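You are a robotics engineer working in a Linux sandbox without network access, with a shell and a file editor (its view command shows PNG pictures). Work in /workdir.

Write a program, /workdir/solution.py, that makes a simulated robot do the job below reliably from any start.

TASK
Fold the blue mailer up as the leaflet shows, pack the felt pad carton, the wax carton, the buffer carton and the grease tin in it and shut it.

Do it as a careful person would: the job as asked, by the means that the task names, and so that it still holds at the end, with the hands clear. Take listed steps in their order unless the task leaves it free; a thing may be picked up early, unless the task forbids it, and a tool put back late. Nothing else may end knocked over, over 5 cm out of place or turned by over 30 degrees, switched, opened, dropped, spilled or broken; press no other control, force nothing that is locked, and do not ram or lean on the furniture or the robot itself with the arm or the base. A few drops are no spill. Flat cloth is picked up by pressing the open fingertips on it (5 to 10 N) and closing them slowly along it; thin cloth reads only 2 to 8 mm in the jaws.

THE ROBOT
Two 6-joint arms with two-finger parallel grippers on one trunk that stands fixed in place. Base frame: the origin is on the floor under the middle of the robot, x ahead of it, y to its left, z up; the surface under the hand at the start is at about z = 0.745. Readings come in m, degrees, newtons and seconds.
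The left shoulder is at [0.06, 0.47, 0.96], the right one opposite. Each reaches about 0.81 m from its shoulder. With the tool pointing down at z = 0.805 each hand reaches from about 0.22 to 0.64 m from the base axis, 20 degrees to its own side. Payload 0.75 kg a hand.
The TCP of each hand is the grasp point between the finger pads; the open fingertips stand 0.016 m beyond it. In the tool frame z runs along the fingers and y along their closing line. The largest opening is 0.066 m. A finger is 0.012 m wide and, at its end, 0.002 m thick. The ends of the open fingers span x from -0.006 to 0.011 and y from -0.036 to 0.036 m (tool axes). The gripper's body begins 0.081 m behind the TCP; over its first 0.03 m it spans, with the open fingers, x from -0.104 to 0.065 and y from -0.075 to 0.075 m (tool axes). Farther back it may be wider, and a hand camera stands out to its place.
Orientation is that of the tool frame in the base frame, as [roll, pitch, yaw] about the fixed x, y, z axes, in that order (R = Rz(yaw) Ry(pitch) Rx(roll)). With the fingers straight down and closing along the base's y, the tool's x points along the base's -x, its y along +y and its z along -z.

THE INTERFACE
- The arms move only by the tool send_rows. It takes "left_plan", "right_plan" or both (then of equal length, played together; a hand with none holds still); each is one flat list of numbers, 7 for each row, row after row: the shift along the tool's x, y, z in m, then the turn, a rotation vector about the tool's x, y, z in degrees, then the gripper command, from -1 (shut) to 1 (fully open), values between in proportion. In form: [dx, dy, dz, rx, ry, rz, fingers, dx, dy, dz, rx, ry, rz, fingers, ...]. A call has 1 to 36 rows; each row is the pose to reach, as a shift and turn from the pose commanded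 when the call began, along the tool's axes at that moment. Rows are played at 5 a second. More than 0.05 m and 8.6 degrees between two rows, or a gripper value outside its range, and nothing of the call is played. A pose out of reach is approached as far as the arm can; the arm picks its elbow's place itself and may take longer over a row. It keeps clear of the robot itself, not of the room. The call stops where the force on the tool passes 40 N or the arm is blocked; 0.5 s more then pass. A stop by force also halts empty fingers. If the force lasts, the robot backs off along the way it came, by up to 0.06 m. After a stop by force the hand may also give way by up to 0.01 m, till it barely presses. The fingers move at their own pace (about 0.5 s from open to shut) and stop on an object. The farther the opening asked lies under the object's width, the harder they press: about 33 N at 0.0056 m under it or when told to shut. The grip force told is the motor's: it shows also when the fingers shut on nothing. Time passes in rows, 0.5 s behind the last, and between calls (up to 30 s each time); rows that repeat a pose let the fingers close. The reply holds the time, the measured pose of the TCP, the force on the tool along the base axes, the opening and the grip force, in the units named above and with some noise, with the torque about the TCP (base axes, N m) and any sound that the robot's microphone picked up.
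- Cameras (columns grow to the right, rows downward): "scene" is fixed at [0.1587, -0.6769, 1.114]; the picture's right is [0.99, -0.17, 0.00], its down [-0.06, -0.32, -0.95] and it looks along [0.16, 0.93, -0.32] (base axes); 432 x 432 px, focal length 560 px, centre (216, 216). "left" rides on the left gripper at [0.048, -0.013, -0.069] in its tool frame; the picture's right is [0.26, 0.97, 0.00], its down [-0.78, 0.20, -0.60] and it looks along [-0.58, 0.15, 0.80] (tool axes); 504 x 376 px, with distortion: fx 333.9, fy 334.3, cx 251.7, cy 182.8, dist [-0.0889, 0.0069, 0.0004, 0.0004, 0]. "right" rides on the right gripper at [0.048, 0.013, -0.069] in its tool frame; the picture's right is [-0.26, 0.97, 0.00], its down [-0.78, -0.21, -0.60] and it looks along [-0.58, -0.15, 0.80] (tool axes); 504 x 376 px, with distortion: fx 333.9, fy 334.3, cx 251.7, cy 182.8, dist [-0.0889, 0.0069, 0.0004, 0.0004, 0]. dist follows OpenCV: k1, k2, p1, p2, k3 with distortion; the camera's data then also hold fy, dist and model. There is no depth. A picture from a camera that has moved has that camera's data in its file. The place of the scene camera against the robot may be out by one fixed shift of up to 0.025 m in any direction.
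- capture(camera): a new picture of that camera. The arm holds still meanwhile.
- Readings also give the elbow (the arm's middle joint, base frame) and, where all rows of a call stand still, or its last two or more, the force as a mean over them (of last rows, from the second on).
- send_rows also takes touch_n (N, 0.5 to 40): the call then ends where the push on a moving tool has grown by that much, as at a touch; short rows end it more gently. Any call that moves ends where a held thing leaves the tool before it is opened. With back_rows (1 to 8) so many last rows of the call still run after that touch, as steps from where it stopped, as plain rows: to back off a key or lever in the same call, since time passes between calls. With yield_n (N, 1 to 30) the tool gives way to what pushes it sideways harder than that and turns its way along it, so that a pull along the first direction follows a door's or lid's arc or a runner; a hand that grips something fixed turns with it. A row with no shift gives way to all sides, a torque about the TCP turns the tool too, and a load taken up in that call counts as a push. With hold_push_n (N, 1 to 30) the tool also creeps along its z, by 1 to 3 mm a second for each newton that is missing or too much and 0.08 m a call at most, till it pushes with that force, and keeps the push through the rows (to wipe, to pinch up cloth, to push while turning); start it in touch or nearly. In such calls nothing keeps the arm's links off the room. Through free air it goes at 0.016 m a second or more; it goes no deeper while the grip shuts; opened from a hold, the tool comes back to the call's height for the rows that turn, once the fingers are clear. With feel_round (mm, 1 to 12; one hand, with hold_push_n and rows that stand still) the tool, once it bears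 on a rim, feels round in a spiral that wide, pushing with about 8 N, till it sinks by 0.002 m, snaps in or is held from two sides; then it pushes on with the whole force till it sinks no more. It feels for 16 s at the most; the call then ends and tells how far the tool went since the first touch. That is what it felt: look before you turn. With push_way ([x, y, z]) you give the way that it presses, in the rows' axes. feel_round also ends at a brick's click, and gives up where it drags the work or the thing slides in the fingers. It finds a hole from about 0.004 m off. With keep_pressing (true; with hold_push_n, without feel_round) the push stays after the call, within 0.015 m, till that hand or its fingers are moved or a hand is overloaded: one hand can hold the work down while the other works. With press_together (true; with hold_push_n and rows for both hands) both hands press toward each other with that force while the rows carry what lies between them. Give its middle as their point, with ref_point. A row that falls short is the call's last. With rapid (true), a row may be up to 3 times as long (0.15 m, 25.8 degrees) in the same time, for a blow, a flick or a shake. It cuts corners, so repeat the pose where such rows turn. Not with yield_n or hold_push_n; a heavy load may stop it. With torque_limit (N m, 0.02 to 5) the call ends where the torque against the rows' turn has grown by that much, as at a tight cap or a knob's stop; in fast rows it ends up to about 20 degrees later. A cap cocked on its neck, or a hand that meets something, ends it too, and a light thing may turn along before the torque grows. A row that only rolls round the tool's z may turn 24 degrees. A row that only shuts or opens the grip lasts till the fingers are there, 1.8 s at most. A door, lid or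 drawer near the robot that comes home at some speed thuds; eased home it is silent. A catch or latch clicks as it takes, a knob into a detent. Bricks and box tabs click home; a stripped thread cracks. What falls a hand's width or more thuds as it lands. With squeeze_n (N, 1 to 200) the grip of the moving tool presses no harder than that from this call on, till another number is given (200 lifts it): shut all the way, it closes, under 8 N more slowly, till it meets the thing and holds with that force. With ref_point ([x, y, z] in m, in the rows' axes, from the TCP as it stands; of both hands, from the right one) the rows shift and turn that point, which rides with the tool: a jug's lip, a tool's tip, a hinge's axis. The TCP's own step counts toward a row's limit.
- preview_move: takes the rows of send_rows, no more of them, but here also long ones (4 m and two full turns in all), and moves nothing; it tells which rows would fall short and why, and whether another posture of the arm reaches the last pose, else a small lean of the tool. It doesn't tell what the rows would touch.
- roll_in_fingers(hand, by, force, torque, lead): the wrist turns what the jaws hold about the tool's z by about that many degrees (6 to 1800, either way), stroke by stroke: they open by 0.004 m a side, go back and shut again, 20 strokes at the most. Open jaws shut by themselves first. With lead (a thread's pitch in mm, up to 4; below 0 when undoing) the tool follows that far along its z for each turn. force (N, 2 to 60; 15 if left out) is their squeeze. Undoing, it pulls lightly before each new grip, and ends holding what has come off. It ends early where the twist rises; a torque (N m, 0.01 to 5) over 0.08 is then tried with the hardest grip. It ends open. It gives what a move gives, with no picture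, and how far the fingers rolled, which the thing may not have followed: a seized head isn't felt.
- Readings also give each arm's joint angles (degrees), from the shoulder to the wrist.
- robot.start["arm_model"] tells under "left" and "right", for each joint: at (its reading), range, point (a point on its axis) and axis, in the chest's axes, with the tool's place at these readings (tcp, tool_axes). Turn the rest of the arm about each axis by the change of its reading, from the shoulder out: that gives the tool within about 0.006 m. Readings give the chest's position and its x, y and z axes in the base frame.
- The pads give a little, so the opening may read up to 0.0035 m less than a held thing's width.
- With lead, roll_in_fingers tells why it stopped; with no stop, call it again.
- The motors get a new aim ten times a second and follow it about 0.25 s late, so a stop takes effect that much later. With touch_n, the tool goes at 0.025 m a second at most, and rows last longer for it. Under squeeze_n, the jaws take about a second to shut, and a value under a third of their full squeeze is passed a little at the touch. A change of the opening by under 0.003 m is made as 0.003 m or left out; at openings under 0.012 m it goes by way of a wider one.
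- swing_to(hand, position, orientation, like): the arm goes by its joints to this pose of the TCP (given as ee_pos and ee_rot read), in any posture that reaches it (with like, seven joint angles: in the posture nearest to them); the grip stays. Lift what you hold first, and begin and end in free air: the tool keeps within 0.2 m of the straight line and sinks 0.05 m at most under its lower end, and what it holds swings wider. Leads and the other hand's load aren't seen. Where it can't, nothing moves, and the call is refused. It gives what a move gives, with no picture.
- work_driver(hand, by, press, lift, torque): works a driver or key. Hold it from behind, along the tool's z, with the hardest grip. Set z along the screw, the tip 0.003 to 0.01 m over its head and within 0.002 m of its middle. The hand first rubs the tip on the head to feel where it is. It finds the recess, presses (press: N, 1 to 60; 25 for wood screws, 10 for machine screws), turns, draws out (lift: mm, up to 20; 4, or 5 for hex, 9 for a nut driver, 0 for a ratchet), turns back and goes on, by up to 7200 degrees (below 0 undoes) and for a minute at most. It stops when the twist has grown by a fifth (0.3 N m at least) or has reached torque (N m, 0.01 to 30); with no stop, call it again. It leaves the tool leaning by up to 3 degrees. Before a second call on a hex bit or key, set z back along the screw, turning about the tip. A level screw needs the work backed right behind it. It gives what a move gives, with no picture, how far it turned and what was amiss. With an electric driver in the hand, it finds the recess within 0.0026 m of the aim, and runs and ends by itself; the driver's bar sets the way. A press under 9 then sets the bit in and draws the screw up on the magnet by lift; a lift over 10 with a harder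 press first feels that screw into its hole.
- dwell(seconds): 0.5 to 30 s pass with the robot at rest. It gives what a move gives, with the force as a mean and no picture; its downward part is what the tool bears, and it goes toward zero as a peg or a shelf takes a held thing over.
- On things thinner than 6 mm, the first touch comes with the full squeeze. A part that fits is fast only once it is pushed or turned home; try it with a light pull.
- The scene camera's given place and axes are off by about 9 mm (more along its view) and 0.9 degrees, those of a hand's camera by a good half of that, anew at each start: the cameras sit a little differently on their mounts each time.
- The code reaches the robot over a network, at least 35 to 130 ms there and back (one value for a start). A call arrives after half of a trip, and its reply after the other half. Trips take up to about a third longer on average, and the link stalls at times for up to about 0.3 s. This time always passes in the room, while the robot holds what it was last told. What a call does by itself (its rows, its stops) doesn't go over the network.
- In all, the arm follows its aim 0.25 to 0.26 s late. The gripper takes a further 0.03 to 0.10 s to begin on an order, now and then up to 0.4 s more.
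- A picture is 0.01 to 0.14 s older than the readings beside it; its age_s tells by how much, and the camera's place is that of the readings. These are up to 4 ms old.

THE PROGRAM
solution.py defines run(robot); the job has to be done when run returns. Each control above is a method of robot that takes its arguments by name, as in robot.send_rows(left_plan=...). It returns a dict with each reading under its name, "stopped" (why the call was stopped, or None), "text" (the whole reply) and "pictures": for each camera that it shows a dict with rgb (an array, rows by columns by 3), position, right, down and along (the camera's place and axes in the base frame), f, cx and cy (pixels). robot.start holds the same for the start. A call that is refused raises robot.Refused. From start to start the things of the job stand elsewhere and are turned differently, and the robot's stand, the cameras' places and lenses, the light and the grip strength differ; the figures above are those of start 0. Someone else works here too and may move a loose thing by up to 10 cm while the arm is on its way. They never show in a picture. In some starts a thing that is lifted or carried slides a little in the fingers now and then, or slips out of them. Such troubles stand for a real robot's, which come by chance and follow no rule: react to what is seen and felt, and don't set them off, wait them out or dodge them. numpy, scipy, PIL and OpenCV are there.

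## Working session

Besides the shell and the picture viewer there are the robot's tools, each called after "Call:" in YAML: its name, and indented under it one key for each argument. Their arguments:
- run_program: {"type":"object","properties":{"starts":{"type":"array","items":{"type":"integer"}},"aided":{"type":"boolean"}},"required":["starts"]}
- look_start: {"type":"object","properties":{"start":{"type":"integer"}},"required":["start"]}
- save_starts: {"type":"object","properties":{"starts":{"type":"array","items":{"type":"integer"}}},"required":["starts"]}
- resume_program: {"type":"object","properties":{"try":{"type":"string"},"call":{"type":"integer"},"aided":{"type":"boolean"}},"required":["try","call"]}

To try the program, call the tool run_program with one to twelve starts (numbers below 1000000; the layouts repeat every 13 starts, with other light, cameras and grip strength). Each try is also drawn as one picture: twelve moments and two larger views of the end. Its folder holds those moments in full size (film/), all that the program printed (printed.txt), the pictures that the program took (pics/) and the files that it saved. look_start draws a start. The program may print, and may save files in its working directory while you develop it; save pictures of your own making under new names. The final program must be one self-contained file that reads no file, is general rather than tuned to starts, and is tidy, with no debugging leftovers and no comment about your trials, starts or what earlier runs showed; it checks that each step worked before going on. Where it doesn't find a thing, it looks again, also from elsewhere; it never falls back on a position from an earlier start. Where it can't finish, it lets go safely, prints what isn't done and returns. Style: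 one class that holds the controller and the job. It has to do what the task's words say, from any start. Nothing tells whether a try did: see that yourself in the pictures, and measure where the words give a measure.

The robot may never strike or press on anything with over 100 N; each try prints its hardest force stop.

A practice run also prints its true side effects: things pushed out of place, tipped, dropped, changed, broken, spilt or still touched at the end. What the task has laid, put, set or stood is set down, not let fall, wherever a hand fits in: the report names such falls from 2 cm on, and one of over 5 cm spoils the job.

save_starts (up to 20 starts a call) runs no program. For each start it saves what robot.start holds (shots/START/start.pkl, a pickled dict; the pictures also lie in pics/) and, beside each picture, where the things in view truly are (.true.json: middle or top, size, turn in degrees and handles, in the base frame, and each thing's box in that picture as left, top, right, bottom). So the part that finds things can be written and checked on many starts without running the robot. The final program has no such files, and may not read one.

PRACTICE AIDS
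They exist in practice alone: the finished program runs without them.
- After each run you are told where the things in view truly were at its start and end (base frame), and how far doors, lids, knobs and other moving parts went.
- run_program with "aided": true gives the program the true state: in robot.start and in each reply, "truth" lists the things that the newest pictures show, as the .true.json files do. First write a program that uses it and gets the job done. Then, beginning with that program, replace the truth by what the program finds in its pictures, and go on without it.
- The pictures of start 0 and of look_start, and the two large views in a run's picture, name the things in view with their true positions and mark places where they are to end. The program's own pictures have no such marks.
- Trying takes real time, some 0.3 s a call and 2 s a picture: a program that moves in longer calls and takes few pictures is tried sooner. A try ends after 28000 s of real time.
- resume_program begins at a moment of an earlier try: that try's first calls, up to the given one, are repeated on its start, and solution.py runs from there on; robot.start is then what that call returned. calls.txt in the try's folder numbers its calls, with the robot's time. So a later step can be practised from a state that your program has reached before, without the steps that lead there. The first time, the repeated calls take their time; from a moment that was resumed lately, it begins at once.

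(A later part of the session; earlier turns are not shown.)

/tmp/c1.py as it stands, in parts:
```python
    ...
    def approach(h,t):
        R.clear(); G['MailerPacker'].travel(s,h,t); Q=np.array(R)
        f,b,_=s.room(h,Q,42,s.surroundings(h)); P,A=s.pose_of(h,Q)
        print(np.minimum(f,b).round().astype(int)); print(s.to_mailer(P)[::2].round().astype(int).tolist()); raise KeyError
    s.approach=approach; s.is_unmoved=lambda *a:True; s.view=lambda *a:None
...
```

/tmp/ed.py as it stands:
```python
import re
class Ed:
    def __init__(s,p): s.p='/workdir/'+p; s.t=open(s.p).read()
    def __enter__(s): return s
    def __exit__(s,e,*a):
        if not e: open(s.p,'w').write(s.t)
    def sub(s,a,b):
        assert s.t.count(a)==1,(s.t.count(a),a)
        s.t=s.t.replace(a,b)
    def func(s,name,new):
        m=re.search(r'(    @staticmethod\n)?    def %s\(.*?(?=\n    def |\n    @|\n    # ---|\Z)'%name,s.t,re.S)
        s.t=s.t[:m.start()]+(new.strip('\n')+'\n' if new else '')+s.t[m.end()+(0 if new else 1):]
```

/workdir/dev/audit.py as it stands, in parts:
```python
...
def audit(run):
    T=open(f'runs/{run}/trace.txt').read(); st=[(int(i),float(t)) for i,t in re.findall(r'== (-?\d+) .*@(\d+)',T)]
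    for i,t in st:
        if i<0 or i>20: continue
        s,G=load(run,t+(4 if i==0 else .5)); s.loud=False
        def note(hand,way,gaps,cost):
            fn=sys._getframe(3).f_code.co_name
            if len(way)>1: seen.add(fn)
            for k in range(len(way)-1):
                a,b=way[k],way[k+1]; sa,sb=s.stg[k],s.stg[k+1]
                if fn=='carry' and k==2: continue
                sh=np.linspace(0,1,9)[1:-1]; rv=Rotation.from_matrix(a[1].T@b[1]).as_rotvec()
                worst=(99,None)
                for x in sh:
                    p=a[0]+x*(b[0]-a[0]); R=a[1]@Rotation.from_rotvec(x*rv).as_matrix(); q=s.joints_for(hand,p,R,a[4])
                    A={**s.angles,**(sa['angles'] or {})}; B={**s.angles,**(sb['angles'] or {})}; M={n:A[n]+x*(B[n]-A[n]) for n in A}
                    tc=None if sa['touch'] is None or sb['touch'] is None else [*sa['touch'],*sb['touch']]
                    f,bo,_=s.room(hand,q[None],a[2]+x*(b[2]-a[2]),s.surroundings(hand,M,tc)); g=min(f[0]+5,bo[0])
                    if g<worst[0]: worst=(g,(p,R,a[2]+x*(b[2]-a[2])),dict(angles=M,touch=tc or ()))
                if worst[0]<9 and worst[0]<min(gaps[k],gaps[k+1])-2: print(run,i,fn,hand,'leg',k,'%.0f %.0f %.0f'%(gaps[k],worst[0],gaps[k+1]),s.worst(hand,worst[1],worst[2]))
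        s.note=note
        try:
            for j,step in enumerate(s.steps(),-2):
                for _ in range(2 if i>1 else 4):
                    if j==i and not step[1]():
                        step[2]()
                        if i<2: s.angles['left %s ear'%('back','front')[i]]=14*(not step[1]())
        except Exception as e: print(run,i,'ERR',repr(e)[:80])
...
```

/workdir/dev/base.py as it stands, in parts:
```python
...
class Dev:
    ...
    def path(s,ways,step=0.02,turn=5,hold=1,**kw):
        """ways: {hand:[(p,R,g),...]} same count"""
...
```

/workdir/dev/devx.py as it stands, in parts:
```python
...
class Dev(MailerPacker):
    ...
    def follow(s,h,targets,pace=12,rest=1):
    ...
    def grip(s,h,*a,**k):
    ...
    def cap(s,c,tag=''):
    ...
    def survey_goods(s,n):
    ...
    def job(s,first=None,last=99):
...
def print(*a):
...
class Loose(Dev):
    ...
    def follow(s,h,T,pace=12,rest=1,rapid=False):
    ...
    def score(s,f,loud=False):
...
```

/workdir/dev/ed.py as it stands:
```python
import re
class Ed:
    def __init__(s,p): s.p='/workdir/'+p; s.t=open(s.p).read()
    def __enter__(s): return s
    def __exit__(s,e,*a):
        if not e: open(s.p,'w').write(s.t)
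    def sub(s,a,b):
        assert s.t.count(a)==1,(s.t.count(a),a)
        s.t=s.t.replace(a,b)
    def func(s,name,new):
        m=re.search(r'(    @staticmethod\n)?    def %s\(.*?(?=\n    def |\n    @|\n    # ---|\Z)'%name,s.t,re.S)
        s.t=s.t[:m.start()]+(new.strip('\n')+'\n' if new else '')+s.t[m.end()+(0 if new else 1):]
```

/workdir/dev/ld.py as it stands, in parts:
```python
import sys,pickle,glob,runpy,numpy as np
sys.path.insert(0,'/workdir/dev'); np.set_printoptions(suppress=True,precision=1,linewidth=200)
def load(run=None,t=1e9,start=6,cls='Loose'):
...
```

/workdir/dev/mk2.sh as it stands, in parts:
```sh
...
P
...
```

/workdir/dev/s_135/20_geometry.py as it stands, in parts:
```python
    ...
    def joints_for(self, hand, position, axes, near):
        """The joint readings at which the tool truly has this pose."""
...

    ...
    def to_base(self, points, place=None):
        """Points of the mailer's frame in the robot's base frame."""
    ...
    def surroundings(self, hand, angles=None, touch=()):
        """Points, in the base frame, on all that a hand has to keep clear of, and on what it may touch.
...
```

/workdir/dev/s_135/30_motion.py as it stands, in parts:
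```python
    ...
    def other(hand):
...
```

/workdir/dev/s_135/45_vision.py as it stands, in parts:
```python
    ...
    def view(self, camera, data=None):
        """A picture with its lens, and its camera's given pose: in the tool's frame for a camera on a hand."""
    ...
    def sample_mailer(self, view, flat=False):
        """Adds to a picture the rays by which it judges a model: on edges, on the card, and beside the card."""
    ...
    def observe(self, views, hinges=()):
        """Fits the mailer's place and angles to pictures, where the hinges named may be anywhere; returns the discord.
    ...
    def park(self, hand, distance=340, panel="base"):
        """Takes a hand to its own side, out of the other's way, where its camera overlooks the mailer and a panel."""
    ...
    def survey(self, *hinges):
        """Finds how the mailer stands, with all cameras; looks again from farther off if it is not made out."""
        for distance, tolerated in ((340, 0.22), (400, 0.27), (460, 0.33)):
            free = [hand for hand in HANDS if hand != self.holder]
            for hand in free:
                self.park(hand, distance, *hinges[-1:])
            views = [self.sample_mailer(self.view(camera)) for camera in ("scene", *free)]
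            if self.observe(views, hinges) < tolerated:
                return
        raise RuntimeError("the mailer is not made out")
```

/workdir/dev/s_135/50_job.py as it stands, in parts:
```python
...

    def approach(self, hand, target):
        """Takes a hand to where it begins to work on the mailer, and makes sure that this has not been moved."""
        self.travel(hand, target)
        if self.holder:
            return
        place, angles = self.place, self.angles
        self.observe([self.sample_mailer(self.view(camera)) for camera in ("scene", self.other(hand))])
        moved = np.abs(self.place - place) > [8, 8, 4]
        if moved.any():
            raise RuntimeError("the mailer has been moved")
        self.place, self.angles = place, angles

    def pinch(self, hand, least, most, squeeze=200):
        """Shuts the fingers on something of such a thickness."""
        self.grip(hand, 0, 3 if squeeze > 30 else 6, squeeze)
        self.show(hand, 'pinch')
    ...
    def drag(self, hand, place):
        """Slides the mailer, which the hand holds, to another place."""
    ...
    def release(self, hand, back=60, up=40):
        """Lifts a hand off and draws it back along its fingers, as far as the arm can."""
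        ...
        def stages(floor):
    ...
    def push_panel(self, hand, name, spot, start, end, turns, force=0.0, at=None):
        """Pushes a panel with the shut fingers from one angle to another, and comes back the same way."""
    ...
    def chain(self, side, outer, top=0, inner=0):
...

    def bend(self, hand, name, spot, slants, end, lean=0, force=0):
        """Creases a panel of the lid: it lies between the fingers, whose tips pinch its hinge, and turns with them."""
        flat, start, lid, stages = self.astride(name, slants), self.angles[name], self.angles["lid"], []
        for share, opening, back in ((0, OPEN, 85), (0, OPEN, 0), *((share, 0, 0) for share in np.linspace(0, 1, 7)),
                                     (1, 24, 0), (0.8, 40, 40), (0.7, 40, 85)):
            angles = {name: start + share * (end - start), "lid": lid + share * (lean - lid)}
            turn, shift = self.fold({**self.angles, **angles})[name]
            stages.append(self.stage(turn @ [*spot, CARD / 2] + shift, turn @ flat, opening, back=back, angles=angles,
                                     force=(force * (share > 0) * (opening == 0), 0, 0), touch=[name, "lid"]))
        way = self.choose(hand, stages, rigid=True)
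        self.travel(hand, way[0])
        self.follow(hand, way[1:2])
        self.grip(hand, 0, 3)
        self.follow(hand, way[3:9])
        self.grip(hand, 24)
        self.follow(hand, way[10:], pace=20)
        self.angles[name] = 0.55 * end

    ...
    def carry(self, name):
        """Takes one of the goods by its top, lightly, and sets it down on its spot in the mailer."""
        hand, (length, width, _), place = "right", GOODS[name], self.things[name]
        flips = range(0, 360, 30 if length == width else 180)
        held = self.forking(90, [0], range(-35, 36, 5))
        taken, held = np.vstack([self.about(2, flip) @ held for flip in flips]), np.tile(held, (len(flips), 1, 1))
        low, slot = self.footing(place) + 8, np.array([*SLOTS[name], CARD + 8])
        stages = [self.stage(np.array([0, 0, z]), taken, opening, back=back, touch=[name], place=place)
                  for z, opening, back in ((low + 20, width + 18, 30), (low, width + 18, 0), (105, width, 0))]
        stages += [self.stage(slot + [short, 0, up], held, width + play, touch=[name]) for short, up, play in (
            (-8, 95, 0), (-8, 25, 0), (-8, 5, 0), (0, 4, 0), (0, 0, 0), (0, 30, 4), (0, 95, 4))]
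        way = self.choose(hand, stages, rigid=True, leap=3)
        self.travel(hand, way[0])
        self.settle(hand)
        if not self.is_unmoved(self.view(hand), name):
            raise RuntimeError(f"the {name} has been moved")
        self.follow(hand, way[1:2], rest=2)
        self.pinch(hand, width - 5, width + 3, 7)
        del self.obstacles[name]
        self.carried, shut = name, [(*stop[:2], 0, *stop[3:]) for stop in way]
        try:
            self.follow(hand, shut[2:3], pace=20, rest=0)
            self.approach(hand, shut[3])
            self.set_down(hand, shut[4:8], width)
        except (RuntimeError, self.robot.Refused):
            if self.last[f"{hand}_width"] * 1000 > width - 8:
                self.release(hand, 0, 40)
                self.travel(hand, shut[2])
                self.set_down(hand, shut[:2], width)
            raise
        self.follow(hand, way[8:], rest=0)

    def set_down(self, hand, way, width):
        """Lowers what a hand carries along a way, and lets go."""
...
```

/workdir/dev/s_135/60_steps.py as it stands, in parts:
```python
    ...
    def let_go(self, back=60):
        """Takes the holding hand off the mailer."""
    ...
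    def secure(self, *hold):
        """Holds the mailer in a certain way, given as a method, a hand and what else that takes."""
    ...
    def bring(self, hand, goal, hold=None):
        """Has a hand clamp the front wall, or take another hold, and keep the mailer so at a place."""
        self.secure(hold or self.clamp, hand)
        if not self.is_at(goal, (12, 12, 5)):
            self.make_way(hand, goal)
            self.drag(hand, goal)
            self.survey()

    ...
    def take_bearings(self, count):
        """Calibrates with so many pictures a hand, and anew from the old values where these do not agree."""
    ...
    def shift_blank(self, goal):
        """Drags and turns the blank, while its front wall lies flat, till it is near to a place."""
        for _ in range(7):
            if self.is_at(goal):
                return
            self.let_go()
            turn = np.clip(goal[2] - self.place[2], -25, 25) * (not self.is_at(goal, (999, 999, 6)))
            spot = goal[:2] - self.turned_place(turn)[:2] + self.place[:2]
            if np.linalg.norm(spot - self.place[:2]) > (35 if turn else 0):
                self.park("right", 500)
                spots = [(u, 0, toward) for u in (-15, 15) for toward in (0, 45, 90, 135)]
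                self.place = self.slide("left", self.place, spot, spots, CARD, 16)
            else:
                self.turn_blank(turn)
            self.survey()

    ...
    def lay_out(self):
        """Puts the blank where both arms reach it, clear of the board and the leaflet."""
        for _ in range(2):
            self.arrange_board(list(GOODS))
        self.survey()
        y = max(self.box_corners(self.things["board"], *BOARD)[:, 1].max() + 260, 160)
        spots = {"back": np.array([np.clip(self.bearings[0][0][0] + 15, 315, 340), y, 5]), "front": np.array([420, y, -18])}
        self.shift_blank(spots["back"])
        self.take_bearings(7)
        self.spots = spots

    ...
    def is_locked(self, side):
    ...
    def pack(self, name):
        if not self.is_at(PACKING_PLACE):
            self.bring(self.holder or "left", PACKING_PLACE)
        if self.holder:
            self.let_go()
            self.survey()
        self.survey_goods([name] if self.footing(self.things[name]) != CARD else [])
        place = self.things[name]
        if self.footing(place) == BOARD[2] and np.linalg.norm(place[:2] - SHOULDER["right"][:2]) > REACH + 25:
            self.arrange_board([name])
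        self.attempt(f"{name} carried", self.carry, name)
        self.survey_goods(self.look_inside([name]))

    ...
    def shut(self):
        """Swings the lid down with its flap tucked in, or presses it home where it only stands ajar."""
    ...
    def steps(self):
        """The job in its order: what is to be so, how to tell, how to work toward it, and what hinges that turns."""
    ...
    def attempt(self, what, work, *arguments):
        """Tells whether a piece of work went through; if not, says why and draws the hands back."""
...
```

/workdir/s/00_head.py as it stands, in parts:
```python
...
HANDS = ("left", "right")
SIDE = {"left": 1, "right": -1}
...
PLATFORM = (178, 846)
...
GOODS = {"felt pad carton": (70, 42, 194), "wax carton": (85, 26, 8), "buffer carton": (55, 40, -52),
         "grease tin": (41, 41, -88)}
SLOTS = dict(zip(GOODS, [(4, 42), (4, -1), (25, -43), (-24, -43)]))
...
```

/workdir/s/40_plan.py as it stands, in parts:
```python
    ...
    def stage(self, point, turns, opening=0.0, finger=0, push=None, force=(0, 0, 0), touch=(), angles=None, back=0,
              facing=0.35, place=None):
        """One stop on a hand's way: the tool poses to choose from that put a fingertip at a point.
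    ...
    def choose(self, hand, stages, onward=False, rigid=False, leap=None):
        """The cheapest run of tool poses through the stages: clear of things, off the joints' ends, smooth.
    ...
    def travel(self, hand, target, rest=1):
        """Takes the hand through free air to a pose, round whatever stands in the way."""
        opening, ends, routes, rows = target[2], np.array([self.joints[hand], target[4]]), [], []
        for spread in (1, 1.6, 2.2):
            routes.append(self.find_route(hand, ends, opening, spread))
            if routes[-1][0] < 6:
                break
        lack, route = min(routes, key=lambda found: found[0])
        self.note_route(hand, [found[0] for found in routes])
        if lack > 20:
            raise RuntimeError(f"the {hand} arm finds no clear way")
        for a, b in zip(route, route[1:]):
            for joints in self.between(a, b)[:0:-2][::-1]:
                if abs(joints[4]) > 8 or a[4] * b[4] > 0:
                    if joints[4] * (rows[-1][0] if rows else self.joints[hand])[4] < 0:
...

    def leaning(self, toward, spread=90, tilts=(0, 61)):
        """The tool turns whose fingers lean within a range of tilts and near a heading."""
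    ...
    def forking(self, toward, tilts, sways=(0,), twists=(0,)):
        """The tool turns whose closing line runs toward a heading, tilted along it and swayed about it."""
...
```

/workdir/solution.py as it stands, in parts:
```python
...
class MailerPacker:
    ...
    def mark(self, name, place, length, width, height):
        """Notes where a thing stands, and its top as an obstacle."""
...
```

```bash
cd /workdir && cat > /tmp/e2.py <<'E'
import sys; sys.path.insert(0,'/workdir/dev')
from ed import Ed
with Ed('s/50_job.py') as e:
    e.func('approach','''
    def approach(self, hand, target):
        """Takes a hand to where it begins to work on the mailer, and makes sure that this has not been moved."""
        self.travel(hand, target)
        if not self.holder:
            self.confirm_place(hand)

    def confirm_place(self, hand):
        """Makes sure, with the cameras that are not on this hand, that the mailer stands where it stood."""
        place, angles = self.place, self.angles
        self.observe([self.sample_mailer(self.view(camera)) for camera in ("scene", self.other(hand))])
        if (np.abs(self.place - place) > [8, 8, 4]).any():
            raise RuntimeError("the mailer has been moved")
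        self.place, self.angles = place, angles
''')
    e.sub('''        """Takes one of the goods by its top, lightly, and sets it down on its spot in the mailer."""''',
          '''        """Takes one of the goods by its top, lightly, brings it in past the front of the lid, and sets it down on its spot."""''')
    e.sub('''        stages += [self.stage(slot + [short, 0, up], held, width + play, touch=[name]) for short, up, play in (
            (-8, 95, 0), (-8, 25, 0),''','''        stages.append(self.stage(np.array([slot[0] - 30, -240, 120]), held, width))
        stages += [self.stage(slot + [short, 0, up], held, width + play, touch=[name]) for short, up, play in (
            (-16, 100, 0), (-8, 25, 0),''')
    e.sub('''            self.set_down(hand, shut[4:8], width)''','''            self.follow(hand, shut[4:5], pace=20)
            self.confirm_place(hand)
            self.set_down(hand, shut[5:9], width)''')
    e.sub("self.follow(hand, way[8:], rest=0)\n\n    def set_down","self.follow(hand, way[9:], rest=0)\n\n    def set_down")
    e.sub('''    def bend(self, hand''','''    def draw_out(self, hand, by):
        """Takes the mailer by the top of a side, with the hand upright, and drags it so far away from the robot."""
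        turns = self.forking(-90 * SIDE[hand], [0], range(-30, 31, 5))
        points = np.repeat([[u, SIDE[hand] * 100.4, 52] for u in (-40, -28, -16)], len(turns), 0)
        way = self.choose(hand, [self.stage(points, np.tile(turns, (3, 1, 1)), 40, back=back, touch=self.chain(hand, 0))
                                 for back in (50, 0)], rigid=True)
        self.approach(hand, way[0])
        self.follow(hand, way[1:])
        self.pinch(hand, 5, 14)
        self.drag(hand, self.place + [by, 0, 0])
        self.grip(hand, 40)
        self.release(hand, 60, 10)

    def bend(self, hand''')
with Ed('s/60_steps.py') as e:
    e.sub('''        self.secure(hold or self.clamp, hand)
''','''        sides = [side for side in HANDS if self.is_locked(side)]
        room = self.to_base([-63, SIDE[hand] * 40, 0])[0] - PLATFORM[0]
        if sides and room < 75 and not self.hold:
            self.draw_out(min(sides, key=lambda side: SIDE[side] * self.place[2]), 125 - room)
            self.survey()
        self.secure(hold or self.clamp, hand)
''')
    e.sub('''        self.attempt(f"{name} carried", self.carry, name)
''','''        if not self.attempt(f"{name} carried", self.carry, name):
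            self.survey("lid")
''')
    e.sub('''        self.take_bearings(7)
''','''        self.park("right", 500)
        self.take_bearings(7)
''')
with Ed('s/45_vision.py') as e:
    e.sub('''        """Finds how the mailer stands, with all cameras; looks again from farther off if it is not made out."""''',
          '''        """Finds how the mailer stands, with all cameras.

        If it is not made out, it looks again from farther off, and allows for a box's lid having been bent.
        """''')
    e.sub('''                return
        raise RuntimeError("the mailer is not made out")''','''                return
            if self.is_locked("left"):
                hinges = (*(name for name in ("lid", "flap") if name not in hinges), *hinges)
        raise RuntimeError("the mailer is not made out")''')
E
python3 /tmp/e2.py && cat > /tmp/c4.py <<'E'
import sys; sys.path.insert(0,'/workdir/dev')
from ld import *
for lid,flap in ((0,0),(14,-11),(25,0)):
    s,G=load('134_start105',1086.5); s.loud=False; s.settle=lambda h:None; s.is_unmoved=lambda *a:True; s.view=lambda *a:None; s.sample_mailer=lambda v:v
    s.angles.update(lid=lid,flap=flap)
    for n in G['GOODS']:
        print(lid,n,s.score(lambda:s.carry(n),True))
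        s.mark(n,np.r_[s.to_base([*G['SLOTS'][n],0])[:2],s.place[2]],*G['GOODS'][n][:2],21)
for lid in (0,14):
  for pl in ((278,10,10),(255,33,5),(300,80,-15),(300,-40,30),(310,33,13)):
    s,G=load('134_start105',1086.5); s.loud=False; s.view=lambda *a:None; s.sample_mailer=lambda v:v
    s.angles.update(lid=lid); s.place=np.array(pl,float)
    print(lid,pl,s.score(lambda:s.bring('left',G['PACKING_PLACE']),True))
E
python3 /tmp/c4.py 2>&1 | cut -c1-190
```

```text
choose r q5 51 cost 324 gap 28 8 40 40 33 11 1 1 -3 11 22 | 50/30/180 -0/30/180 -0/30/180 -0/30/180 fw:b[ 32 -11 -65] -1 fw:f 7
0 felt pad carton carr:324/-3
choose r q5 94 cost 118 gap 33 9 40 40 34 16 6 6 4 18 22 | -130/20/0 -0/20/0 -0/20/0 -0/20/0 felt pad carton:f 6 fw:f 20
0 wax carton carr:118/4
choose r q5 92 cost 76 gap 40 8 40 40 24 12 6 6 4 12 13 | -130/25/-0 -0/25/0 -0/25/0 -0/25/0 wax carton:f 6 riw:f 10
0 buffer carton carr:76/4
choose r q5 51 cost 49 gap 40 12 40 40 40 16 7 7 5 20 24 | 0/0/-25 0/0/0 0/0/0 0/0/0 wax carton:f 7 riw:f 11
0 grease tin carr:49/5
choose r q5 53 cost 376 gap 29 8 40 40 17 2 -5 2 2 8 5 | 50/25/0 -0/25/0 -0/25/0 -0/25/0 fw:f 9 liw:f 10
14 felt pad carton carr:376/-5
choose r q5 94 cost 146 gap 33 9 40 40 11 16 6 6 4 9 -0 | -130/20/0 -0/20/0 -0/20/0 -0/20/0 flap:b[ 64  -8 -63] 1 lid:b[ 58  10 -46] 18
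14 wax carton carr:146/-0
choose r q5 99 cost 119 gap 40 7 40 40 9 11 5 6 4 4 -2 | -130/30/0 -0/30/0 -0/30/0 -0/30/0 flap:b[ 64 -14 -72] -1 lid:b[ 50  10 -46] 18
14 buffer carton carr:119/-2
choose r q5 46 cost 76 gap 40 11 40 40 17 13 4 7 5 8 2 | -25/5/-0 -0/5/0 -0/5/0 -0/5/0 flap:b[ 69  -2 -62] 4 lid:b[ 68  10 -56] 8
14 grease tin carr:76/2
choose r q5 53 cost 462 gap 29 8 40 40 -13 2 -5 2 2 1 -13 | 50/25/0 -0/25/0 -0/25/0 -0/25/0 flap:b[ 41 -15 -85] -11 flap:f 15
25 felt pad carton carr:462/-13
choose r q5 102 cost 242 gap 31 8 40 40 -13 10 5 6 4 1 -13 | -130/25/-0 -0/25/0 -0/25/0 -0/25/0 flap:b[ 41  -8 -85] -11 flap:f 15
25 wax carton carr:242/-13
choose r q5 107 cost 228 gap 39 7 40 40 -13 5 5 4 1 -2 -13 | -130/35/0 -0/35/0 -0/35/0 -0/35/0 flap:b[ 51 -14 -76] -12 flap:f 19
25 buffer carton carr:228/-13
choose r q5 36 cost 219 gap 40 10 40 40 -5 5 -6 -0 -1 6 -16 | -25/15/0 -0/15/0 -0/15/0 -0/15/0 flap:b[ 50 -14 -83] -14 flap:f 22
25 grease tin carr:219/-16
choose r q5 50 cost 3 gap 32 23 | -0/15/0 -0/15/0
choose l q5 44 cost 0 gap 40 | -100/50/-90
choose r q5 43 cost 0 gap 40 | 35/28/-60
choose l q5 23 cost 5 gap 40 29 29 | -90/30/0 -90/30/0 -90/30/0
choose r q5 43 cost 0 gap 40 | 35/28/-60
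choose r q5 43 cost 0 gap 40 | 32/28/-60
0 (278, 10, 10) draw:3/23 clam:5/29
choose r q5 54 cost 3 gap 26 23 | -0/15/0 -0/15/0
choose l q5 47 cost 0 gap 40 | -95/50/-90
choose r q5 44 cost 0 gap 39 | 40/28/-60
choose l q5 26 cost 4 gap 40 29 29 | -90/30/0 -90/30/0 -90/30/0
choose r q5 44 cost 0 gap 39 | 40/28/-60
choose r q5 43 cost 0 gap 40 | 32/28/-60
0 (255, 33, 5) draw:3/23 clam:4/29
choose l q5 48 cost 2 gap 25 20 | 0/5/-0 0/5/-0
choose l q5 49 cost 0 gap 26 | -48/22/78
choose r q5 53 cost 0 gap 36 | 105/50/-15
choose l q5 -46 cost 5 gap 37 17 17 | -90/40/0 -90/40/0 -90/40/0
choose r q5 53 cost 0 gap 36 | 105/50/-15
choose r q5 56 cost 0 gap 40 | 105/50/-15
choose r q5 58 cost 0 gap 40 | 77/50/-30
0 (300, 80, -15) draw:2/20 clam:5/17
choose r q5 34 cost 2 gap 28 15 | -0/20/180 -0/20/180
choose l q5 38 cost 0 gap 40 | -120/50/-90
choose r q5 56 cost 0 gap 40 | 15/14/-165
choose l q5 25 cost 9 gap 39 23 25 | -90/30/-0 -90/30/-0 -90/30/-0
choose r q5 56 cost 0 gap 40 | 15/14/-165
choose r q5 46 cost 0 gap 40 | 50/22/177
0 (300, -40, 30) draw:2/15 clam:9/23
choose r q5 47 cost 2 gap 28 15 | -0/20/180 -0/20/180
choose l q5 48 cost 0 gap 40 | -103/50/-90
choose r q5 52 cost 1 gap 40 | 77/30/90
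choose l q5 34 cost 6 gap 40 29 29 | -90/20/0 -90/20/0 -90/20/0
choose r q5 52 cost 0 gap 40 | 77/30/90
choose r q5 51 cost 0 gap 40 | 77/30/90
0 (310, 33, 13) draw:2/15 clam:6/29
choose r q5 49 cost 3 gap 31 18 | -0/15/0 -0/15/0
choose l q5 44 cost 0 gap 40 | -100/50/-90
choose r q5 43 cost 0 gap 18 | 35/28/-60
choose l q5 23 cost 5 gap 17 24 21 | -90/30/0 -90/30/0 -90/30/0
choose r q5 43 cost 0 gap 18 | 35/28/-60
choose r q5 43 cost 0 gap 21 | 32/28/-60
14 (278, 10, 10) draw:3/18 clam:5/17
choose r q5 56 cost 3 gap 18 20 | -0/10/0 -0/10/0
choose l q5 47 cost 0 gap 40 | -95/50/-90
choose r q5 56 cost 0 gap 16 | 58/22/-78
choose l q5 26 cost 5 gap 17 24 21 | -90/30/0 -90/30/0 -90/30/0
choose r q5 56 cost 0 gap 16 | 58/22/-78
choose r q5 55 cost 0 gap 13 | 50/22/-78
14 (255, 33, 5) draw:3/18 clam:5/17
choose l q5 37 cost 2 gap 31 18 | 0/15/-0 0/15/-0
choose l q5 37 cost 0 gap 22 | -30/28/60
choose r q5 53 cost 0 gap 40 | 105/50/-15
choose l q5 -46 cost 5 gap 23 17 17 | -90/40/0 -90/40/0 -90/40/0
choose r q5 53 cost 0 gap 40 | 105/50/-15
choose r q5 56 cost 0 gap 40 | 105/50/-15
choose r q5 58 cost 0 gap 40 | 77/50/-30
14 (300, 80, -15) draw:2/18 clam:5/17
choose r q5 40 cost 3 gap 31 18 | -0/15/0 -0/15/0
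choose l q5 38 cost 0 gap 40 | -120/50/-90
choose r q5 54 cost 0 gap 29 | 33/22/-78
choose l q5 25 cost 9 gap 17 23 21 | -90/30/-0 -90/30/-0 -90/30/-0
choose r q5 54 cost 0 gap 29 | 33/22/-78
choose r q5 61 cost 0 gap 30 | 50/22/-78
14 (300, -40, 30) draw:3/18 clam:9/17
choose r q5 51 cost 3 gap 31 18 | -0/15/0 -0/15/0
choose l q5 48 cost 0 gap 40 | -103/50/-90
choose r q5 56 cost 0 gap 13 | 50/22/-78
choose l q5 34 cost 7 gap 15 24 19 | -90/20/0 -90/20/0 -90/20/0
choose r q5 56 cost 0 gap 13 | 50/22/-78
choose r q5 55 cost 0 gap 13 | 50/22/-78
14 (310, 33, 13) draw:3/18 clam:7/15
```

```bash
cd /workdir && cat > /tmp/c5.py <<'E'
import sys; sys.path.insert(0,'/workdir/dev')
from ld import *
for t in (1086.5,1090.5):
    s,G=load('134_start105',t); s.loud=False; s.settle=lambda h:None; s.is_unmoved=lambda *a:True; s.view=lambda *a:None; s.sample_mailer=lambda v:v
    print(s.place,{k:round(v) for k,v in s.angles.items()},s.things)
    print(s.score(lambda:s.carry('felt pad carton'),True))
    for k in (3,4,5):
        st=s.stg[k]; J=s.joints_for('right',st['position'],st['axes'],1); ok=np.isfinite(J).all(1)
        f,b,_=s.room('right',J[ok],st['opening'],s.surroundings('right',None,st['touch']))
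        print(k,np.c_[np.flatnonzero(ok),J[ok],f,b][14:24].round())
E
python3 /tmp/c5.py 2>&1 | cut -c1-400 | head -40
```

```text
[350.5  38.8  14.8] {'base': 0, 'front wall': 89, 'back wall': 89, 'lid': 0, 'flap': 0, 'left front ear': 90, 'left back ear': 90, 'left wing': 1, 'left outer wall': 90, 'left wall top': 81, 'left inner wall': 99, 'right front ear': 90, 'right back ear': 90, 'right wing': 0, 'right outer wall': 90, 'right wall top': 81, 'right inner wall': 99} {'board': array([ 508., -286.,  154.]), 'buffer carton
choose r q5 51 cost 325 gap 28 8 40 40 33 11 1 1 -3 11 21 | 50/30/180 -0/30/180 -0/30/180 -0/30/180 fw:b[ 32 -11 -65] -1 fw:f 7
carr:325/-3
3 [[  14.   36.   20.   98.    8.   64.   19.   61.   53.]
 [  15.   37.   19.   99.    8.   64. -160.   61.   57.]
 [  16.   35.   23.   93.   10.   70.   17.   55.   49.]
 [  17.   36.   22.   94.   10.   70. -162.   55.   53.]
 [  18.   34.   26.   88.   12.   76.   16.   48.   44.]
 [  19.   35.   26.   89.   12.   76. -164.   48.   48.]
 [  20.   34.   30.   84.   13.   83.   15.   43.   38.]
 [  21.   34.   29.   85.   13.   82. -165.   43.   42.]
 [  22.   33.   33.   79.   15.   89.   14.   38.   33.]
 [  23.   33.   32.   80.   15.   89. -166.   38.   36.]]
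4 [[  31.   71.   44.   66.  -29.   58. -109.   28.   36.]
 [  32.   69.   45.   61.  -22.   62.   64.   28.   34.]
 [  33.   70.   45.   62.  -22.   61. -115.   28.   45.]
 [  34.   68.   47.   56.  -15.   66.   59.   30.   22.]
 [  35.   68.   46.   57.  -16.   65. -120.   30.   39.]
 [  36.   67.   49.   50.  -10.   71.   54.   31.   12.]
 [  37.   67.   48.   52.  -10.   70. -125.   31.   34.]
 [  38.   65.   52.   43.   -5.   77.   50.   33.    2.]
 [  39.   65.   51.   45.   -5.   76. -129.   33.   29.]
 [  40.   64.   57.   34.   -0.   85.   47.   35.   -7.]]
5 [[  30.   70.   52.   66.  -32.   51.   76.    1.   20.]
 [  31.   71.   51.   66.  -33.   51. -103.    1.  -15.]
 [  32.   69.   52.   62.  -24.   54.   69.    6.   19.]
 [  33.   69.   52.   63.  -25.   54. -111.    6.   -4.]
 [  34.   67.   54.   58.  -17.   58.   62.    8.    9.]
 [  35.   68.   53.   59.  -17.   57. -117.    8.    2.]
 [  36.   66.   56.   52.  -11.   63.   56.   10.   -2.]
 [  37.   66.   55.   53.  -11.   62. -123.   10.   12.]
 [  38.   64.   58.   46.   -5.   69.   52.   11.  -11.]
 [  39.   65.   58.   47.   -6.   68. -128.   11.   18.]]
[350.5  38.8  14.8] {'base': 0, 'front wall': 89, 'back wall': 89, 'lid': 0, 'flap': 0, 'left front ear': 90, 'left back ear': 90, 'left wing': 1, 'left outer wall': 90, 'left wall top': 81, 'left inner wall': 99, 'right front ear': 90, 'right back ear': 90, 'right wing': 0, 'right outer wall': 90, 'right wall top': 81, 'right inner wall': 99} {'board': array([ 506.9, -284.3,  156. ]), 'buffer car
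choose r q5 51 cost 325 gap 30 7 40 40 33 11 1 1 -3 11 21 | 51/30/-180 -0/30/180 -0/30/180 -0/30/180 fw:b[ 32 -11 -65] -1 fw:f 7
carr:325/-3
3 [[  14.   36.   20.   98.    8.   64.   19.   61.   53.]
 [  15.   37.   19.   99.    8.   64. -160.   61.   57.]
 [  16.   35.   23.   93.   10.   70.   17.   55.   49.]
 [  17.   36.   22.   94.   10.   70. -162.   55.   53.]
```

```bash
cd /workdir && cat > /tmp/e3.py <<'E'
import sys; sys.path.insert(0,'/workdir/dev')
from ed import Ed
with Ed('s/50_job.py') as e:
    e.sub('''        stages.append(self.stage(np.array([slot[0] - 30, -240, 120]), held, width))
        stages += [self.stage(slot + [short, 0, up], held, width + play, touch=[name]) for short, up, play in (
            (-16, 100, 0), (-8, 25, 0),''','''        stages += [self.stage(point, held, width) for point in np.linspace([slot[0] - 30, -240, 120], slot + [-16, 0, 100], 5)]
        stages += [self.stage(slot + [short, 0, up], held, width + play, touch=[name]) for short, up, play in (
            (-8, 25, 0),''')
    e.sub("shut[4:5], pace=20","shut[4:8], pace=20")
    e.sub("shut[5:9]","shut[8:12]")
    e.sub("self.follow(hand, way[9:], rest=0)\n\n    def set_down","self.follow(hand, way[12:], rest=0)\n\n    def set_down")
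E
python3 /tmp/e3.py; awk '/def carry/,/def set_down/' s/50_job.py; python3 /tmp/c4.py 2>&1 | cut -c1-190 | head -24
```

```text
    def carry(self, name):
        """Takes one of the goods by its top, lightly, brings it in past the front of the lid, and sets it down on its spot."""
        hand, (length, width, _), place = "right", GOODS[name], self.things[name]
        flips = range(0, 360, 30 if length == width else 180)
        held = self.forking(90, [0], range(-35, 36, 5))
        taken, held = np.vstack([self.about(2, flip) @ held for flip in flips]), np.tile(held, (len(flips), 1, 1))
        low, slot = self.footing(place) + 8, np.array([*SLOTS[name], CARD + 8])
        stages = [self.stage(np.array([0, 0, z]), taken, opening, back=back, touch=[name], place=place)
                  for z, opening, back in ((low + 20, width + 18, 30), (low, width + 18, 0), (105, width, 0))]
        stages += [self.stage(point, held, width) for point in np.linspace([slot[0] - 30, -240, 120], slot + [-16, 0, 100], 5)]
        stages += [self.stage(slot + [short, 0, up], held, width + play, touch=[name]) for short, up, play in (
            (-8, 25, 0), (-8, 5, 0), (0, 4, 0), (0, 0, 0), (0, 30, 4), (0, 95, 4))]
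        way = self.choose(hand, stages, rigid=True, leap=3)
        self.travel(hand, way[0])
        self.settle(hand)
        if not self.is_unmoved(self.view(hand), name):
            raise RuntimeError(f"the {name} has been moved")
        self.follow(hand, way[1:2], rest=2)
        self.pinch(hand, width - 5, width + 3, 7)
        del self.obstacles[name]
        self.carried, shut = name, [(*stop[:2], 0, *stop[3:]) for stop in way]
        try:
            self.follow(hand, shut[2:3], pace=20, rest=0)
            self.approach(hand, shut[3])
            self.follow(hand, shut[4:8], pace=20)
            self.confirm_place(hand)
            self.set_down(hand, shut[8:12], width)
        except (RuntimeError, self.robot.Refused):
            if self.last[f"{hand}_width"] * 1000 > width - 8:
                self.release(hand, 0, 40)
                self.travel(hand, shut[2])
                self.set_down(hand, shut[:2], width)
            raise
        self.follow(hand, way[12:], rest=0)

    def set_down(self, hand, way, width):
choose r q5 60 cost 71 gap 35 9 40 40 40 35 32 29 16 8 8 8 16 17 | 50/15/0 -0/15/0 -0/15/0 -0/15/0 liw:f 10 lwt:f 10
0 felt pad carton carr:71/8
choose r q5 86 cost 39 gap 36 10 40 40 40 35 32 29 15 7 6 5 17 17 | -130/15/-0 -0/15/0 -0/15/0 -0/15/0 felt pad carton:f 6 lid:b[ 81  -1 -51] 16
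0 wax carton carr:39/5
choose r q5 92 cost 52 gap 40 8 40 40 40 38 27 24 12 6 6 4 12 13 | -130/25/-0 -0/25/0 -0/25/0 -0/25/0 wax carton:f 6 riw:f 10
0 buffer carton carr:52/4
choose r q5 51 cost 23 gap 40 12 40 40 40 40 40 40 16 7 7 5 20 24 | 0/0/-25 0/0/0 0/0/0 0/0/0 wax carton:f 7 riw:f 11
0 grease tin carr:23/5
choose r q5 56 cost 106 gap 32 8 40 40 40 16 13 11 12 7 8 8 9 -0 | 50/20/0 -0/20/0 -0/20/0 -0/20/0 flap:b[ 64 -27 -63] 1 lid:b[ 58  -9 -46] 18
14 felt pad carton carr:106/-0
choose r q5 94 cost 73 gap 33 9 40 40 40 26 13 11 16 6 6 4 9 -0 | -130/20/0 -0/20/0 -0/20/0 -0/20/0 flap:b[ 64  -8 -63] 1 lid:b[ 58  10 -46] 18
14 wax carton carr:73/-0
choose r q5 99 cost 101 gap 40 7 40 40 38 36 10 9 11 5 6 4 4 -2 | -130/30/0 -0/30/0 -0/30/0 -0/30/0 flap:b[ 64 -14 -72] -1 lid:b[ 50  10 -46] 18
14 buffer carton carr:101/-2
choose r q5 46 cost 51 gap 40 11 40 40 40 31 21 17 13 4 7 5 8 2 | -25/5/-0 -0/5/0 -0/5/0 -0/5/0 flap:b[ 69  -2 -62] 4 lid:b[ 68  10 -56] 8
14 grease tin carr:51/2
choose r q5 53 cost 268 gap 29 8 40 40 26 4 -10 -13 2 -5 2 2 1 -13 | 50/25/0 -0/25/0 -0/25/0 -0/25/0 flap:b[ 41 -15 -85] -11 flap:f 15
25 felt pad carton carr:268/-13
choose r q5 102 cost 209 gap 31 8 40 40 26 24 -10 -13 10 5 6 4 1 -13 | -130/25/-0 -0/25/0 -0/25/0 -0/25/0 flap:b[ 41  -8 -85] -11 flap:f 15
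25 wax carton carr:209/-13
choose r q5 107 cost 226 gap 39 7 40 40 27 19 -2 -13 5 5 4 1 -2 -13 | -130/35/0 -0/35/0 -0/35/0 -0/35/0 flap:b[ 51 -14 -76] -12 flap:f 19
25 buffer carton carr:226/-13
choose r q5 36 cost 210 gap 40 10 40 40 37 31 0 -5 5 -6 -0 -1 6 -16 | -25/15/0 -0/15/0 -0/15/0 -0/15/0 flap:b[ 50 -14 -83] -14 flap:f 22
25 grease tin carr:210/-16
```

```bash
cd /workdir && cat > /tmp/e4.py <<'E'
import sys; sys.path.insert(0,'/workdir/dev')
from ed import Ed
with Ed('s/50_job.py') as e:
    e.sub("np.linspace([slot[0] - 30, -240, 120], slot + [-16, 0, 100], 5)","np.linspace([slot[0] - 40, -240, 120], slot + [-8, 0, 95], 5)")
    e.sub("(0, 30, 4), (0, 95, 4))]","(0, 30, 4), (-8, 95, 4))]")
E
python3 /tmp/e4.py; python3 /tmp/c4.py 2>&1 | cut -c1-150 | head -16; sed -i "s/        print(np.minimum(f,b).round().astype(int)); print/        print(np.minimum(f-35,b).round().astype(int)); print/" /tmp/c1.py; python3 /tmp/c1.py
cat > /tmp/au.py <<'E'
import sys,time,re; sys.path.insert(0,'/workdir/dev')
from tr import *
def audit(run):
    T=open(f'runs/{run}/trace.txt').read(); st=[(int(i),float(t)) for i,t in re.findall(r'== (-?\d+) .*@(\d+)',T)]; n=0
    for i,t in st:
        if i<0 or i>20: continue
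        s,G=load(run,t+(4 if i==0 else .5)); s.loud=False; s.routes=[]
        def travel(h,t,rest=1): G['MailerPacker'].travel(s,h,t)
        def play(h,rows,rest=1,**k):
            if rows: s.joints[h],s.opening[h],s.force[h]=rows[-1]
        def swing(h,q): s.joints[h]=q
        def nr(h,L):
            s.routes.append(L)
            if len(L)>1: print(run,i,[sys._getframe(k).f_code.co_name for k in (3,4,5)],h,np.round(L))
        s.travel,s.play,s.swing,s.note_route=travel,play,swing,nr
        try:
            for j,step in enumerate(s.steps(),-2):
                for _ in range(2 if i>1 else 4):
                    if j==i and not step[1]():
                        step[2]()
                        if i<2: s.angles['left %s ear'%('back','front')[i]]=14*(not step[1]())
                        if step[3] is not None: s.survey(*step[3])
                        if 12<=i<=15: break
        except Exception as e: print(run,i,'ERR',repr(e)[:80])
        n+=len(s.routes)
    print(run,n,'travels',flush=True)
for r in sys.argv[1:]: audit(r)
E
(timeout 500 python3 /tmp/au.py 134_start105 134_start107 > /tmp/au1.txt 2>&1 &) ; timeout 500 python3 /tmp/au.py 134_start106 134_start61 > /tmp/au2.txt 2>&1; sleep 5; grep -v "^==\|^@" /tmp/au1.txt /tmp/au2.txt | cut -c1-170
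```

```text
choose r q5 60 cost 72 gap 35 9 40 40 40 35 30 23 16 8 8 8 16 23 | 50/15/0 -0/15/0 -0/15/0 -0/15/0 liw:f 10 lwt:f 10
0 felt pad carton carr:72/8
choose r q5 86 cost 39 gap 36 10 40 40 40 35 30 23 15 7 6 5 17 23 | -130/15/-0 -0/15/0 -0/15/0 -0/15/0 felt pad carton:f 6 lid:b[ 81  -1 -51] 16
0 wax carton carr:39/5
choose r q5 92 cost 51 gap 40 8 40 40 40 36 23 18 12 6 6 4 12 18 | -130/25/-0 -0/25/0 -0/25/0 -0/25/0 wax carton:f 6 riw:f 10
0 buffer carton carr:51/4
choose r q5 51 cost 23 gap 40 12 40 40 40 40 39 32 16 7 7 5 20 32 | 0/0/-25 0/0/0 0/0/0 0/0/0 wax carton:f 7 riw:f 11
0 grease tin carr:23/5
choose r q5 56 cost 106 gap 32 8 40 40 40 17 11 5 12 7 8 8 9 5 | 50/20/0 -0/20/0 -0/20/0 -0/20/0 flap:b[ 71 -27 -60] 6 lid:b[ 66  -9 -43] 21
14 felt pad carton carr:106/5
choose r q5 94 cost 73 gap 33 9 40 40 40 26 11 5 16 6 6 4 9 5 | -130/20/0 -0/20/0 -0/20/0 -0/20/0 felt pad carton:f 6 lid:b[ 81 -37 -58] 16
14 wax carton carr:73/4
choose r q5 99 cost 96 gap 40 7 40 40 40 34 8 4 11 5 6 4 4 4 | -130/30/0 -0/30/0 -0/30/0 -0/30/0 lid:b[ 70  -7 -62] 5 riw:f 13
14 buffer carton carr:96/4
choose r q5 46 cost 47 gap 40 11 40 40 40 28 17 10 13 4 7 5 8 10 | -25/5/-0 -0/5/0 -0/5/0 -0/5/0 fw:f 6 wax carton:f 9
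14 grease tin carr:47/4
[62 62 62 62 62 62 62 62 62 61 32 44 46 38 53]
[[140, -349, 134], [141, -340, 162], [136, -331, 189], [127, -324, 216], [92, -293, 196], [51, -269, 175], [6, -251, 155], [-42, -240, 135]]
[62 62 62 62 62 62 62 62 62 62 62 57 57 44 53]
[[139, -351, 125], [137, -343, 143], [130, -335, 161], [118, -328, 178], [101, -322, 194], [78, -307, 193], [21, -266, 163], [-42, -240, 135]]
[62 62 62 62 62 62 62 62 61 53 54 54 49 37 53]
[[136, -363, 123], [123, -403, 136], [105, -440, 149], [94, -402, 147], [71, -352, 145], [40, -308, 142], [1, -270, 139], [-42, -240, 135]]
[62 62 62 62 62 62 62 62 62 62 62 62 62 62 62]
[[136, -350, 125], [123, -340, 146], [105, -331, 165], [83, -323, 181], [57, -317, 194], [29, -297, 186], [-3, -266, 159], [-42, -240, 135]]
[62 62 62 62 62 62 62 45 42 45 50 53 53 48 37 53]
[[130, -341, 134], [110, -319, 161], [85, -298, 185], [56, -281, 206], [23, -267, 224], [13, -259, 201], [-5, -251, 173], [-28, -243, 147]]
[62 62 62 62 62 62 62 62 62 57 34 39 41 41 37 31 52]
[[141, -350, 140], [144, -344, 180], [143, -339, 220], [127, -319, 211], [103, -295, 197], [72, -275, 182], [38, -258, 167], [0, -247, 151], [-42, -240, 135]]
[62 62 62 62 62 62 62 62 62 62 62 62 62 62 62 62 62]
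[[133, -350, 137], [120, -346, 169], [102, -342, 198], [81, -340, 224], [57, -340, 247], [40, -331, 246], [21, -296, 206], [-7, -265, 169], [-42, -240, 135]]
[62 62 62 62 62 62 62 62 62 47 43 52 51 40 53]
[[135, -351, 125], [118, -343, 146], [95, -337, 164], [69, -332, 178], [53, -309, 170], [26, -282, 158], [-6, -258, 146], [-42, -240, 135]]
/tmp/au1.txt:134_start105 0 ERR TypeError("'NoneType' object is not subscriptable")
/tmp/au1.txt:134_start105 139 travels
/tmp/au1.txt:134_start107 0 ERR TypeError("'NoneType' object is not subscriptable")
/tmp/au1.txt:134_start107 142 travels
/tmp/au2.txt:134_start106 0 ERR TypeError("'NoneType' object is not subscriptable")
/tmp/au2.txt:134_start106 142 travels
/tmp/au2.txt:134_start61 0 ERR TypeError("'NoneType' object is not subscriptable")
/tmp/au2.txt:134_start61 142 travels
```

```bash
cd /workdir && python3 - <<'E'
import sys; sys.path.insert(0,'/workdir/dev')
from ed import Ed
with Ed('s/40_plan.py') as e:
    e.sub("if lack > 20:","if lack > 20 and not self.carried:")
E
cat > /tmp/x1.py <<'E'
def exp(s):
    if s.fake:
        def li(n):
            for k in n: s.mark(k,np.r_[s.to_base([*SLOTS[k],0])[:2],s.place[2]],*GOODS[k][:2],21)
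            return []
        s.look_inside=li
    s.survey_goods(GOODS); s.survey()
    place,angles=s.place.copy(),dict(s.angles)
    s.secure(s.clamp_side,'left')
    s.push_panel('right','lid',(228,-40),-8,34,s.leaning(120,60,(20,61)),1)
    s.let_go(); s.survey('lid')
    s.draw_out('right',-78); s.survey('lid'); s.cap('scene')
    print('forget',s.place)
    if not s.fake: s.place,s.angles=place,angles
    s.survey()
    s.job(12,21)
E
START=1 dev/mk2.sh /tmp/x1.py 134_start105 t1086 2>&1 | tail -40 | cut -c1-170
```

```text
clamp l q5 33 cost 5 gap 40 25 25 | -90/20/0 -90/20/0 -90/20/0
park r q5 70 cost 0 gap 17 | 77/20/-105
park r q5 68 cost 0 gap 27 | 83/22/-78
park l q5 59 cost 0 gap 36 | -70/50/15
park r q5 68 cost 0 gap 27 | 83/22/-78
clamp_sid l q5 34 cost 3 gap 22 15 | 0/20/-0 0/20/-0
park r q5 68 cost 0 gap 27 | 83/22/-78
bend r q5 90 cost 85 gap 40 7 7 7 7 7 7 7 7 7 29 38 | 93/20/177 38/33/-123 20/84/-92 23/61/-102 flap:b[ 30   0 -55] 9 rw:f 54
flatten r q5 71 cost 7 gap 37 19 39 40 40 36 25 16 | 90/30/-180 90/30/-180 90/30/-180 90/30/-180
park r q5 87 cost 0 gap 40 | 110/20/165
== 17 right wing folded @1545
bend r q5 -45 cost 44 gap 40 20 20 20 20 20 20 19 19 19 33 40 | 90/70/179 67/70/179 20/69/180 41/69/179
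flatten r q5 -77 cost 2 gap 40 20 40 40 40 40 40 32 25 22 | 80/90/-180 80/90/-180 80/90/-180 80/90/-180
park r q5 -40 cost 1 gap 40 | 88/54/-53
== 18 left wing folded @1545
park l q5 39 cost 0 gap 39 | -25/28/60
park r q5 -44 cost 0 gap 40 | 99/51/-64
clamp_sid r q5 74 cost 9 gap 26 7 | -0/30/0 -0/30/0 fw:f 9 rw:b[ 77  13 -53] 12
park l q5 39 cost 0 gap 39 | -25/28/60
bend l q5 -93 cost 44 gap 40 20 20 20 20 20 20 19 19 19 33 40 | -90/70/-179 -66/70/-179 -20/69/-180 -41/69/-179
flatten l q5 -90 cost 2 gap 40 17 40 40 40 40 38 33 29 27 | -80/80/180 -80/80/180 -80/80/180 -80/80/180
park l q5 -60 cost 1 gap 40 | -48/54/53
== 19 lid shut @1545
park l q5 -54 cost 0 gap 40 | -59/51/64
park r q5 60 cost 0 gap 23 | 47/22/-72
press_rid l q5 67 cost 4 gap 31 10 10 | -90/40/180 -90/40/180 -90/40/180
park r q5 60 cost 0 gap 23 | 47/22/-72
shut_lid r q5 73 cost 67 gap 25 12 7 7 15 27 27 27 26 18 30 29 23 | 126/53/130 120/35/144 32/41/-115 90/20/-180 lid:b[ 49  -7 -56] 8 flap:b[ 45  -7 -52] 12
park l q5 71 cost 0 gap 40 | -70/20/135
park r q5 86 cost 0 gap 40 | 110/10/150
== 20 board back in its place @1545
park l q5 69 cost 0 gap 40 | -70/20/135
park r q5 77 cost 0 gap 40 | 110/10/150
slide r q5 44 cost 7 gap 40 40 40 40 40 40 40 40 | 84/10/-180 84/10/-180 84/10/-180 84/10/-180
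park l q5 71 cost 0 gap 40 | -70/20/135
park r q5 69 cost 0 gap 40 | 110/20/-180
== 21 lid still shut @1545
DONE @1545
DONE @1545
dry ok: robot 502 s, cpu 13.0 s, max rotvec step 7.9
```

```bash
cd /workdir && START=1 dev/mk2.sh /tmp/x1.py 134_start105 t1086 2>&1 | head -14 | cut -c1-170
```

```text
state 1085.7 134_start105 call 586
park l q5 47 cost 0 gap 40 | -105/50/-90
park r q5 55 cost 0 gap 40 | 75/50/-15
clamp_sid l q5 53 cost 5 gap 22 11 | 0/20/-0 0/20/-0
park r q5 55 cost 0 gap 40 | 75/50/-15
push_pane r q5 -78 cost 20 gap 18 7 4 11 13 | 101/51/-101 101/51/-101 121/58/-106 127/50/-112 flap:f 6 rw:f 8
park l q5 57 cost 0 gap 40 | -33/32/63
park r q5 -84 cost 1 gap 40 | 86/51/-56
draw_out r q5 43 cost 3 gap 27 20 | -0/25/0 -0/25/0
park l q5 66 cost 0 gap 40 | -41/22/72
park r q5 56 cost 0 gap 40 | 19/36/-49
forget [272.49335613  38.79269122  14.81819732]
park l q5 62 cost 0 gap 22 | -60/14/90
park r q5 43 cost 0 gap 40 | 30/28/-60
```

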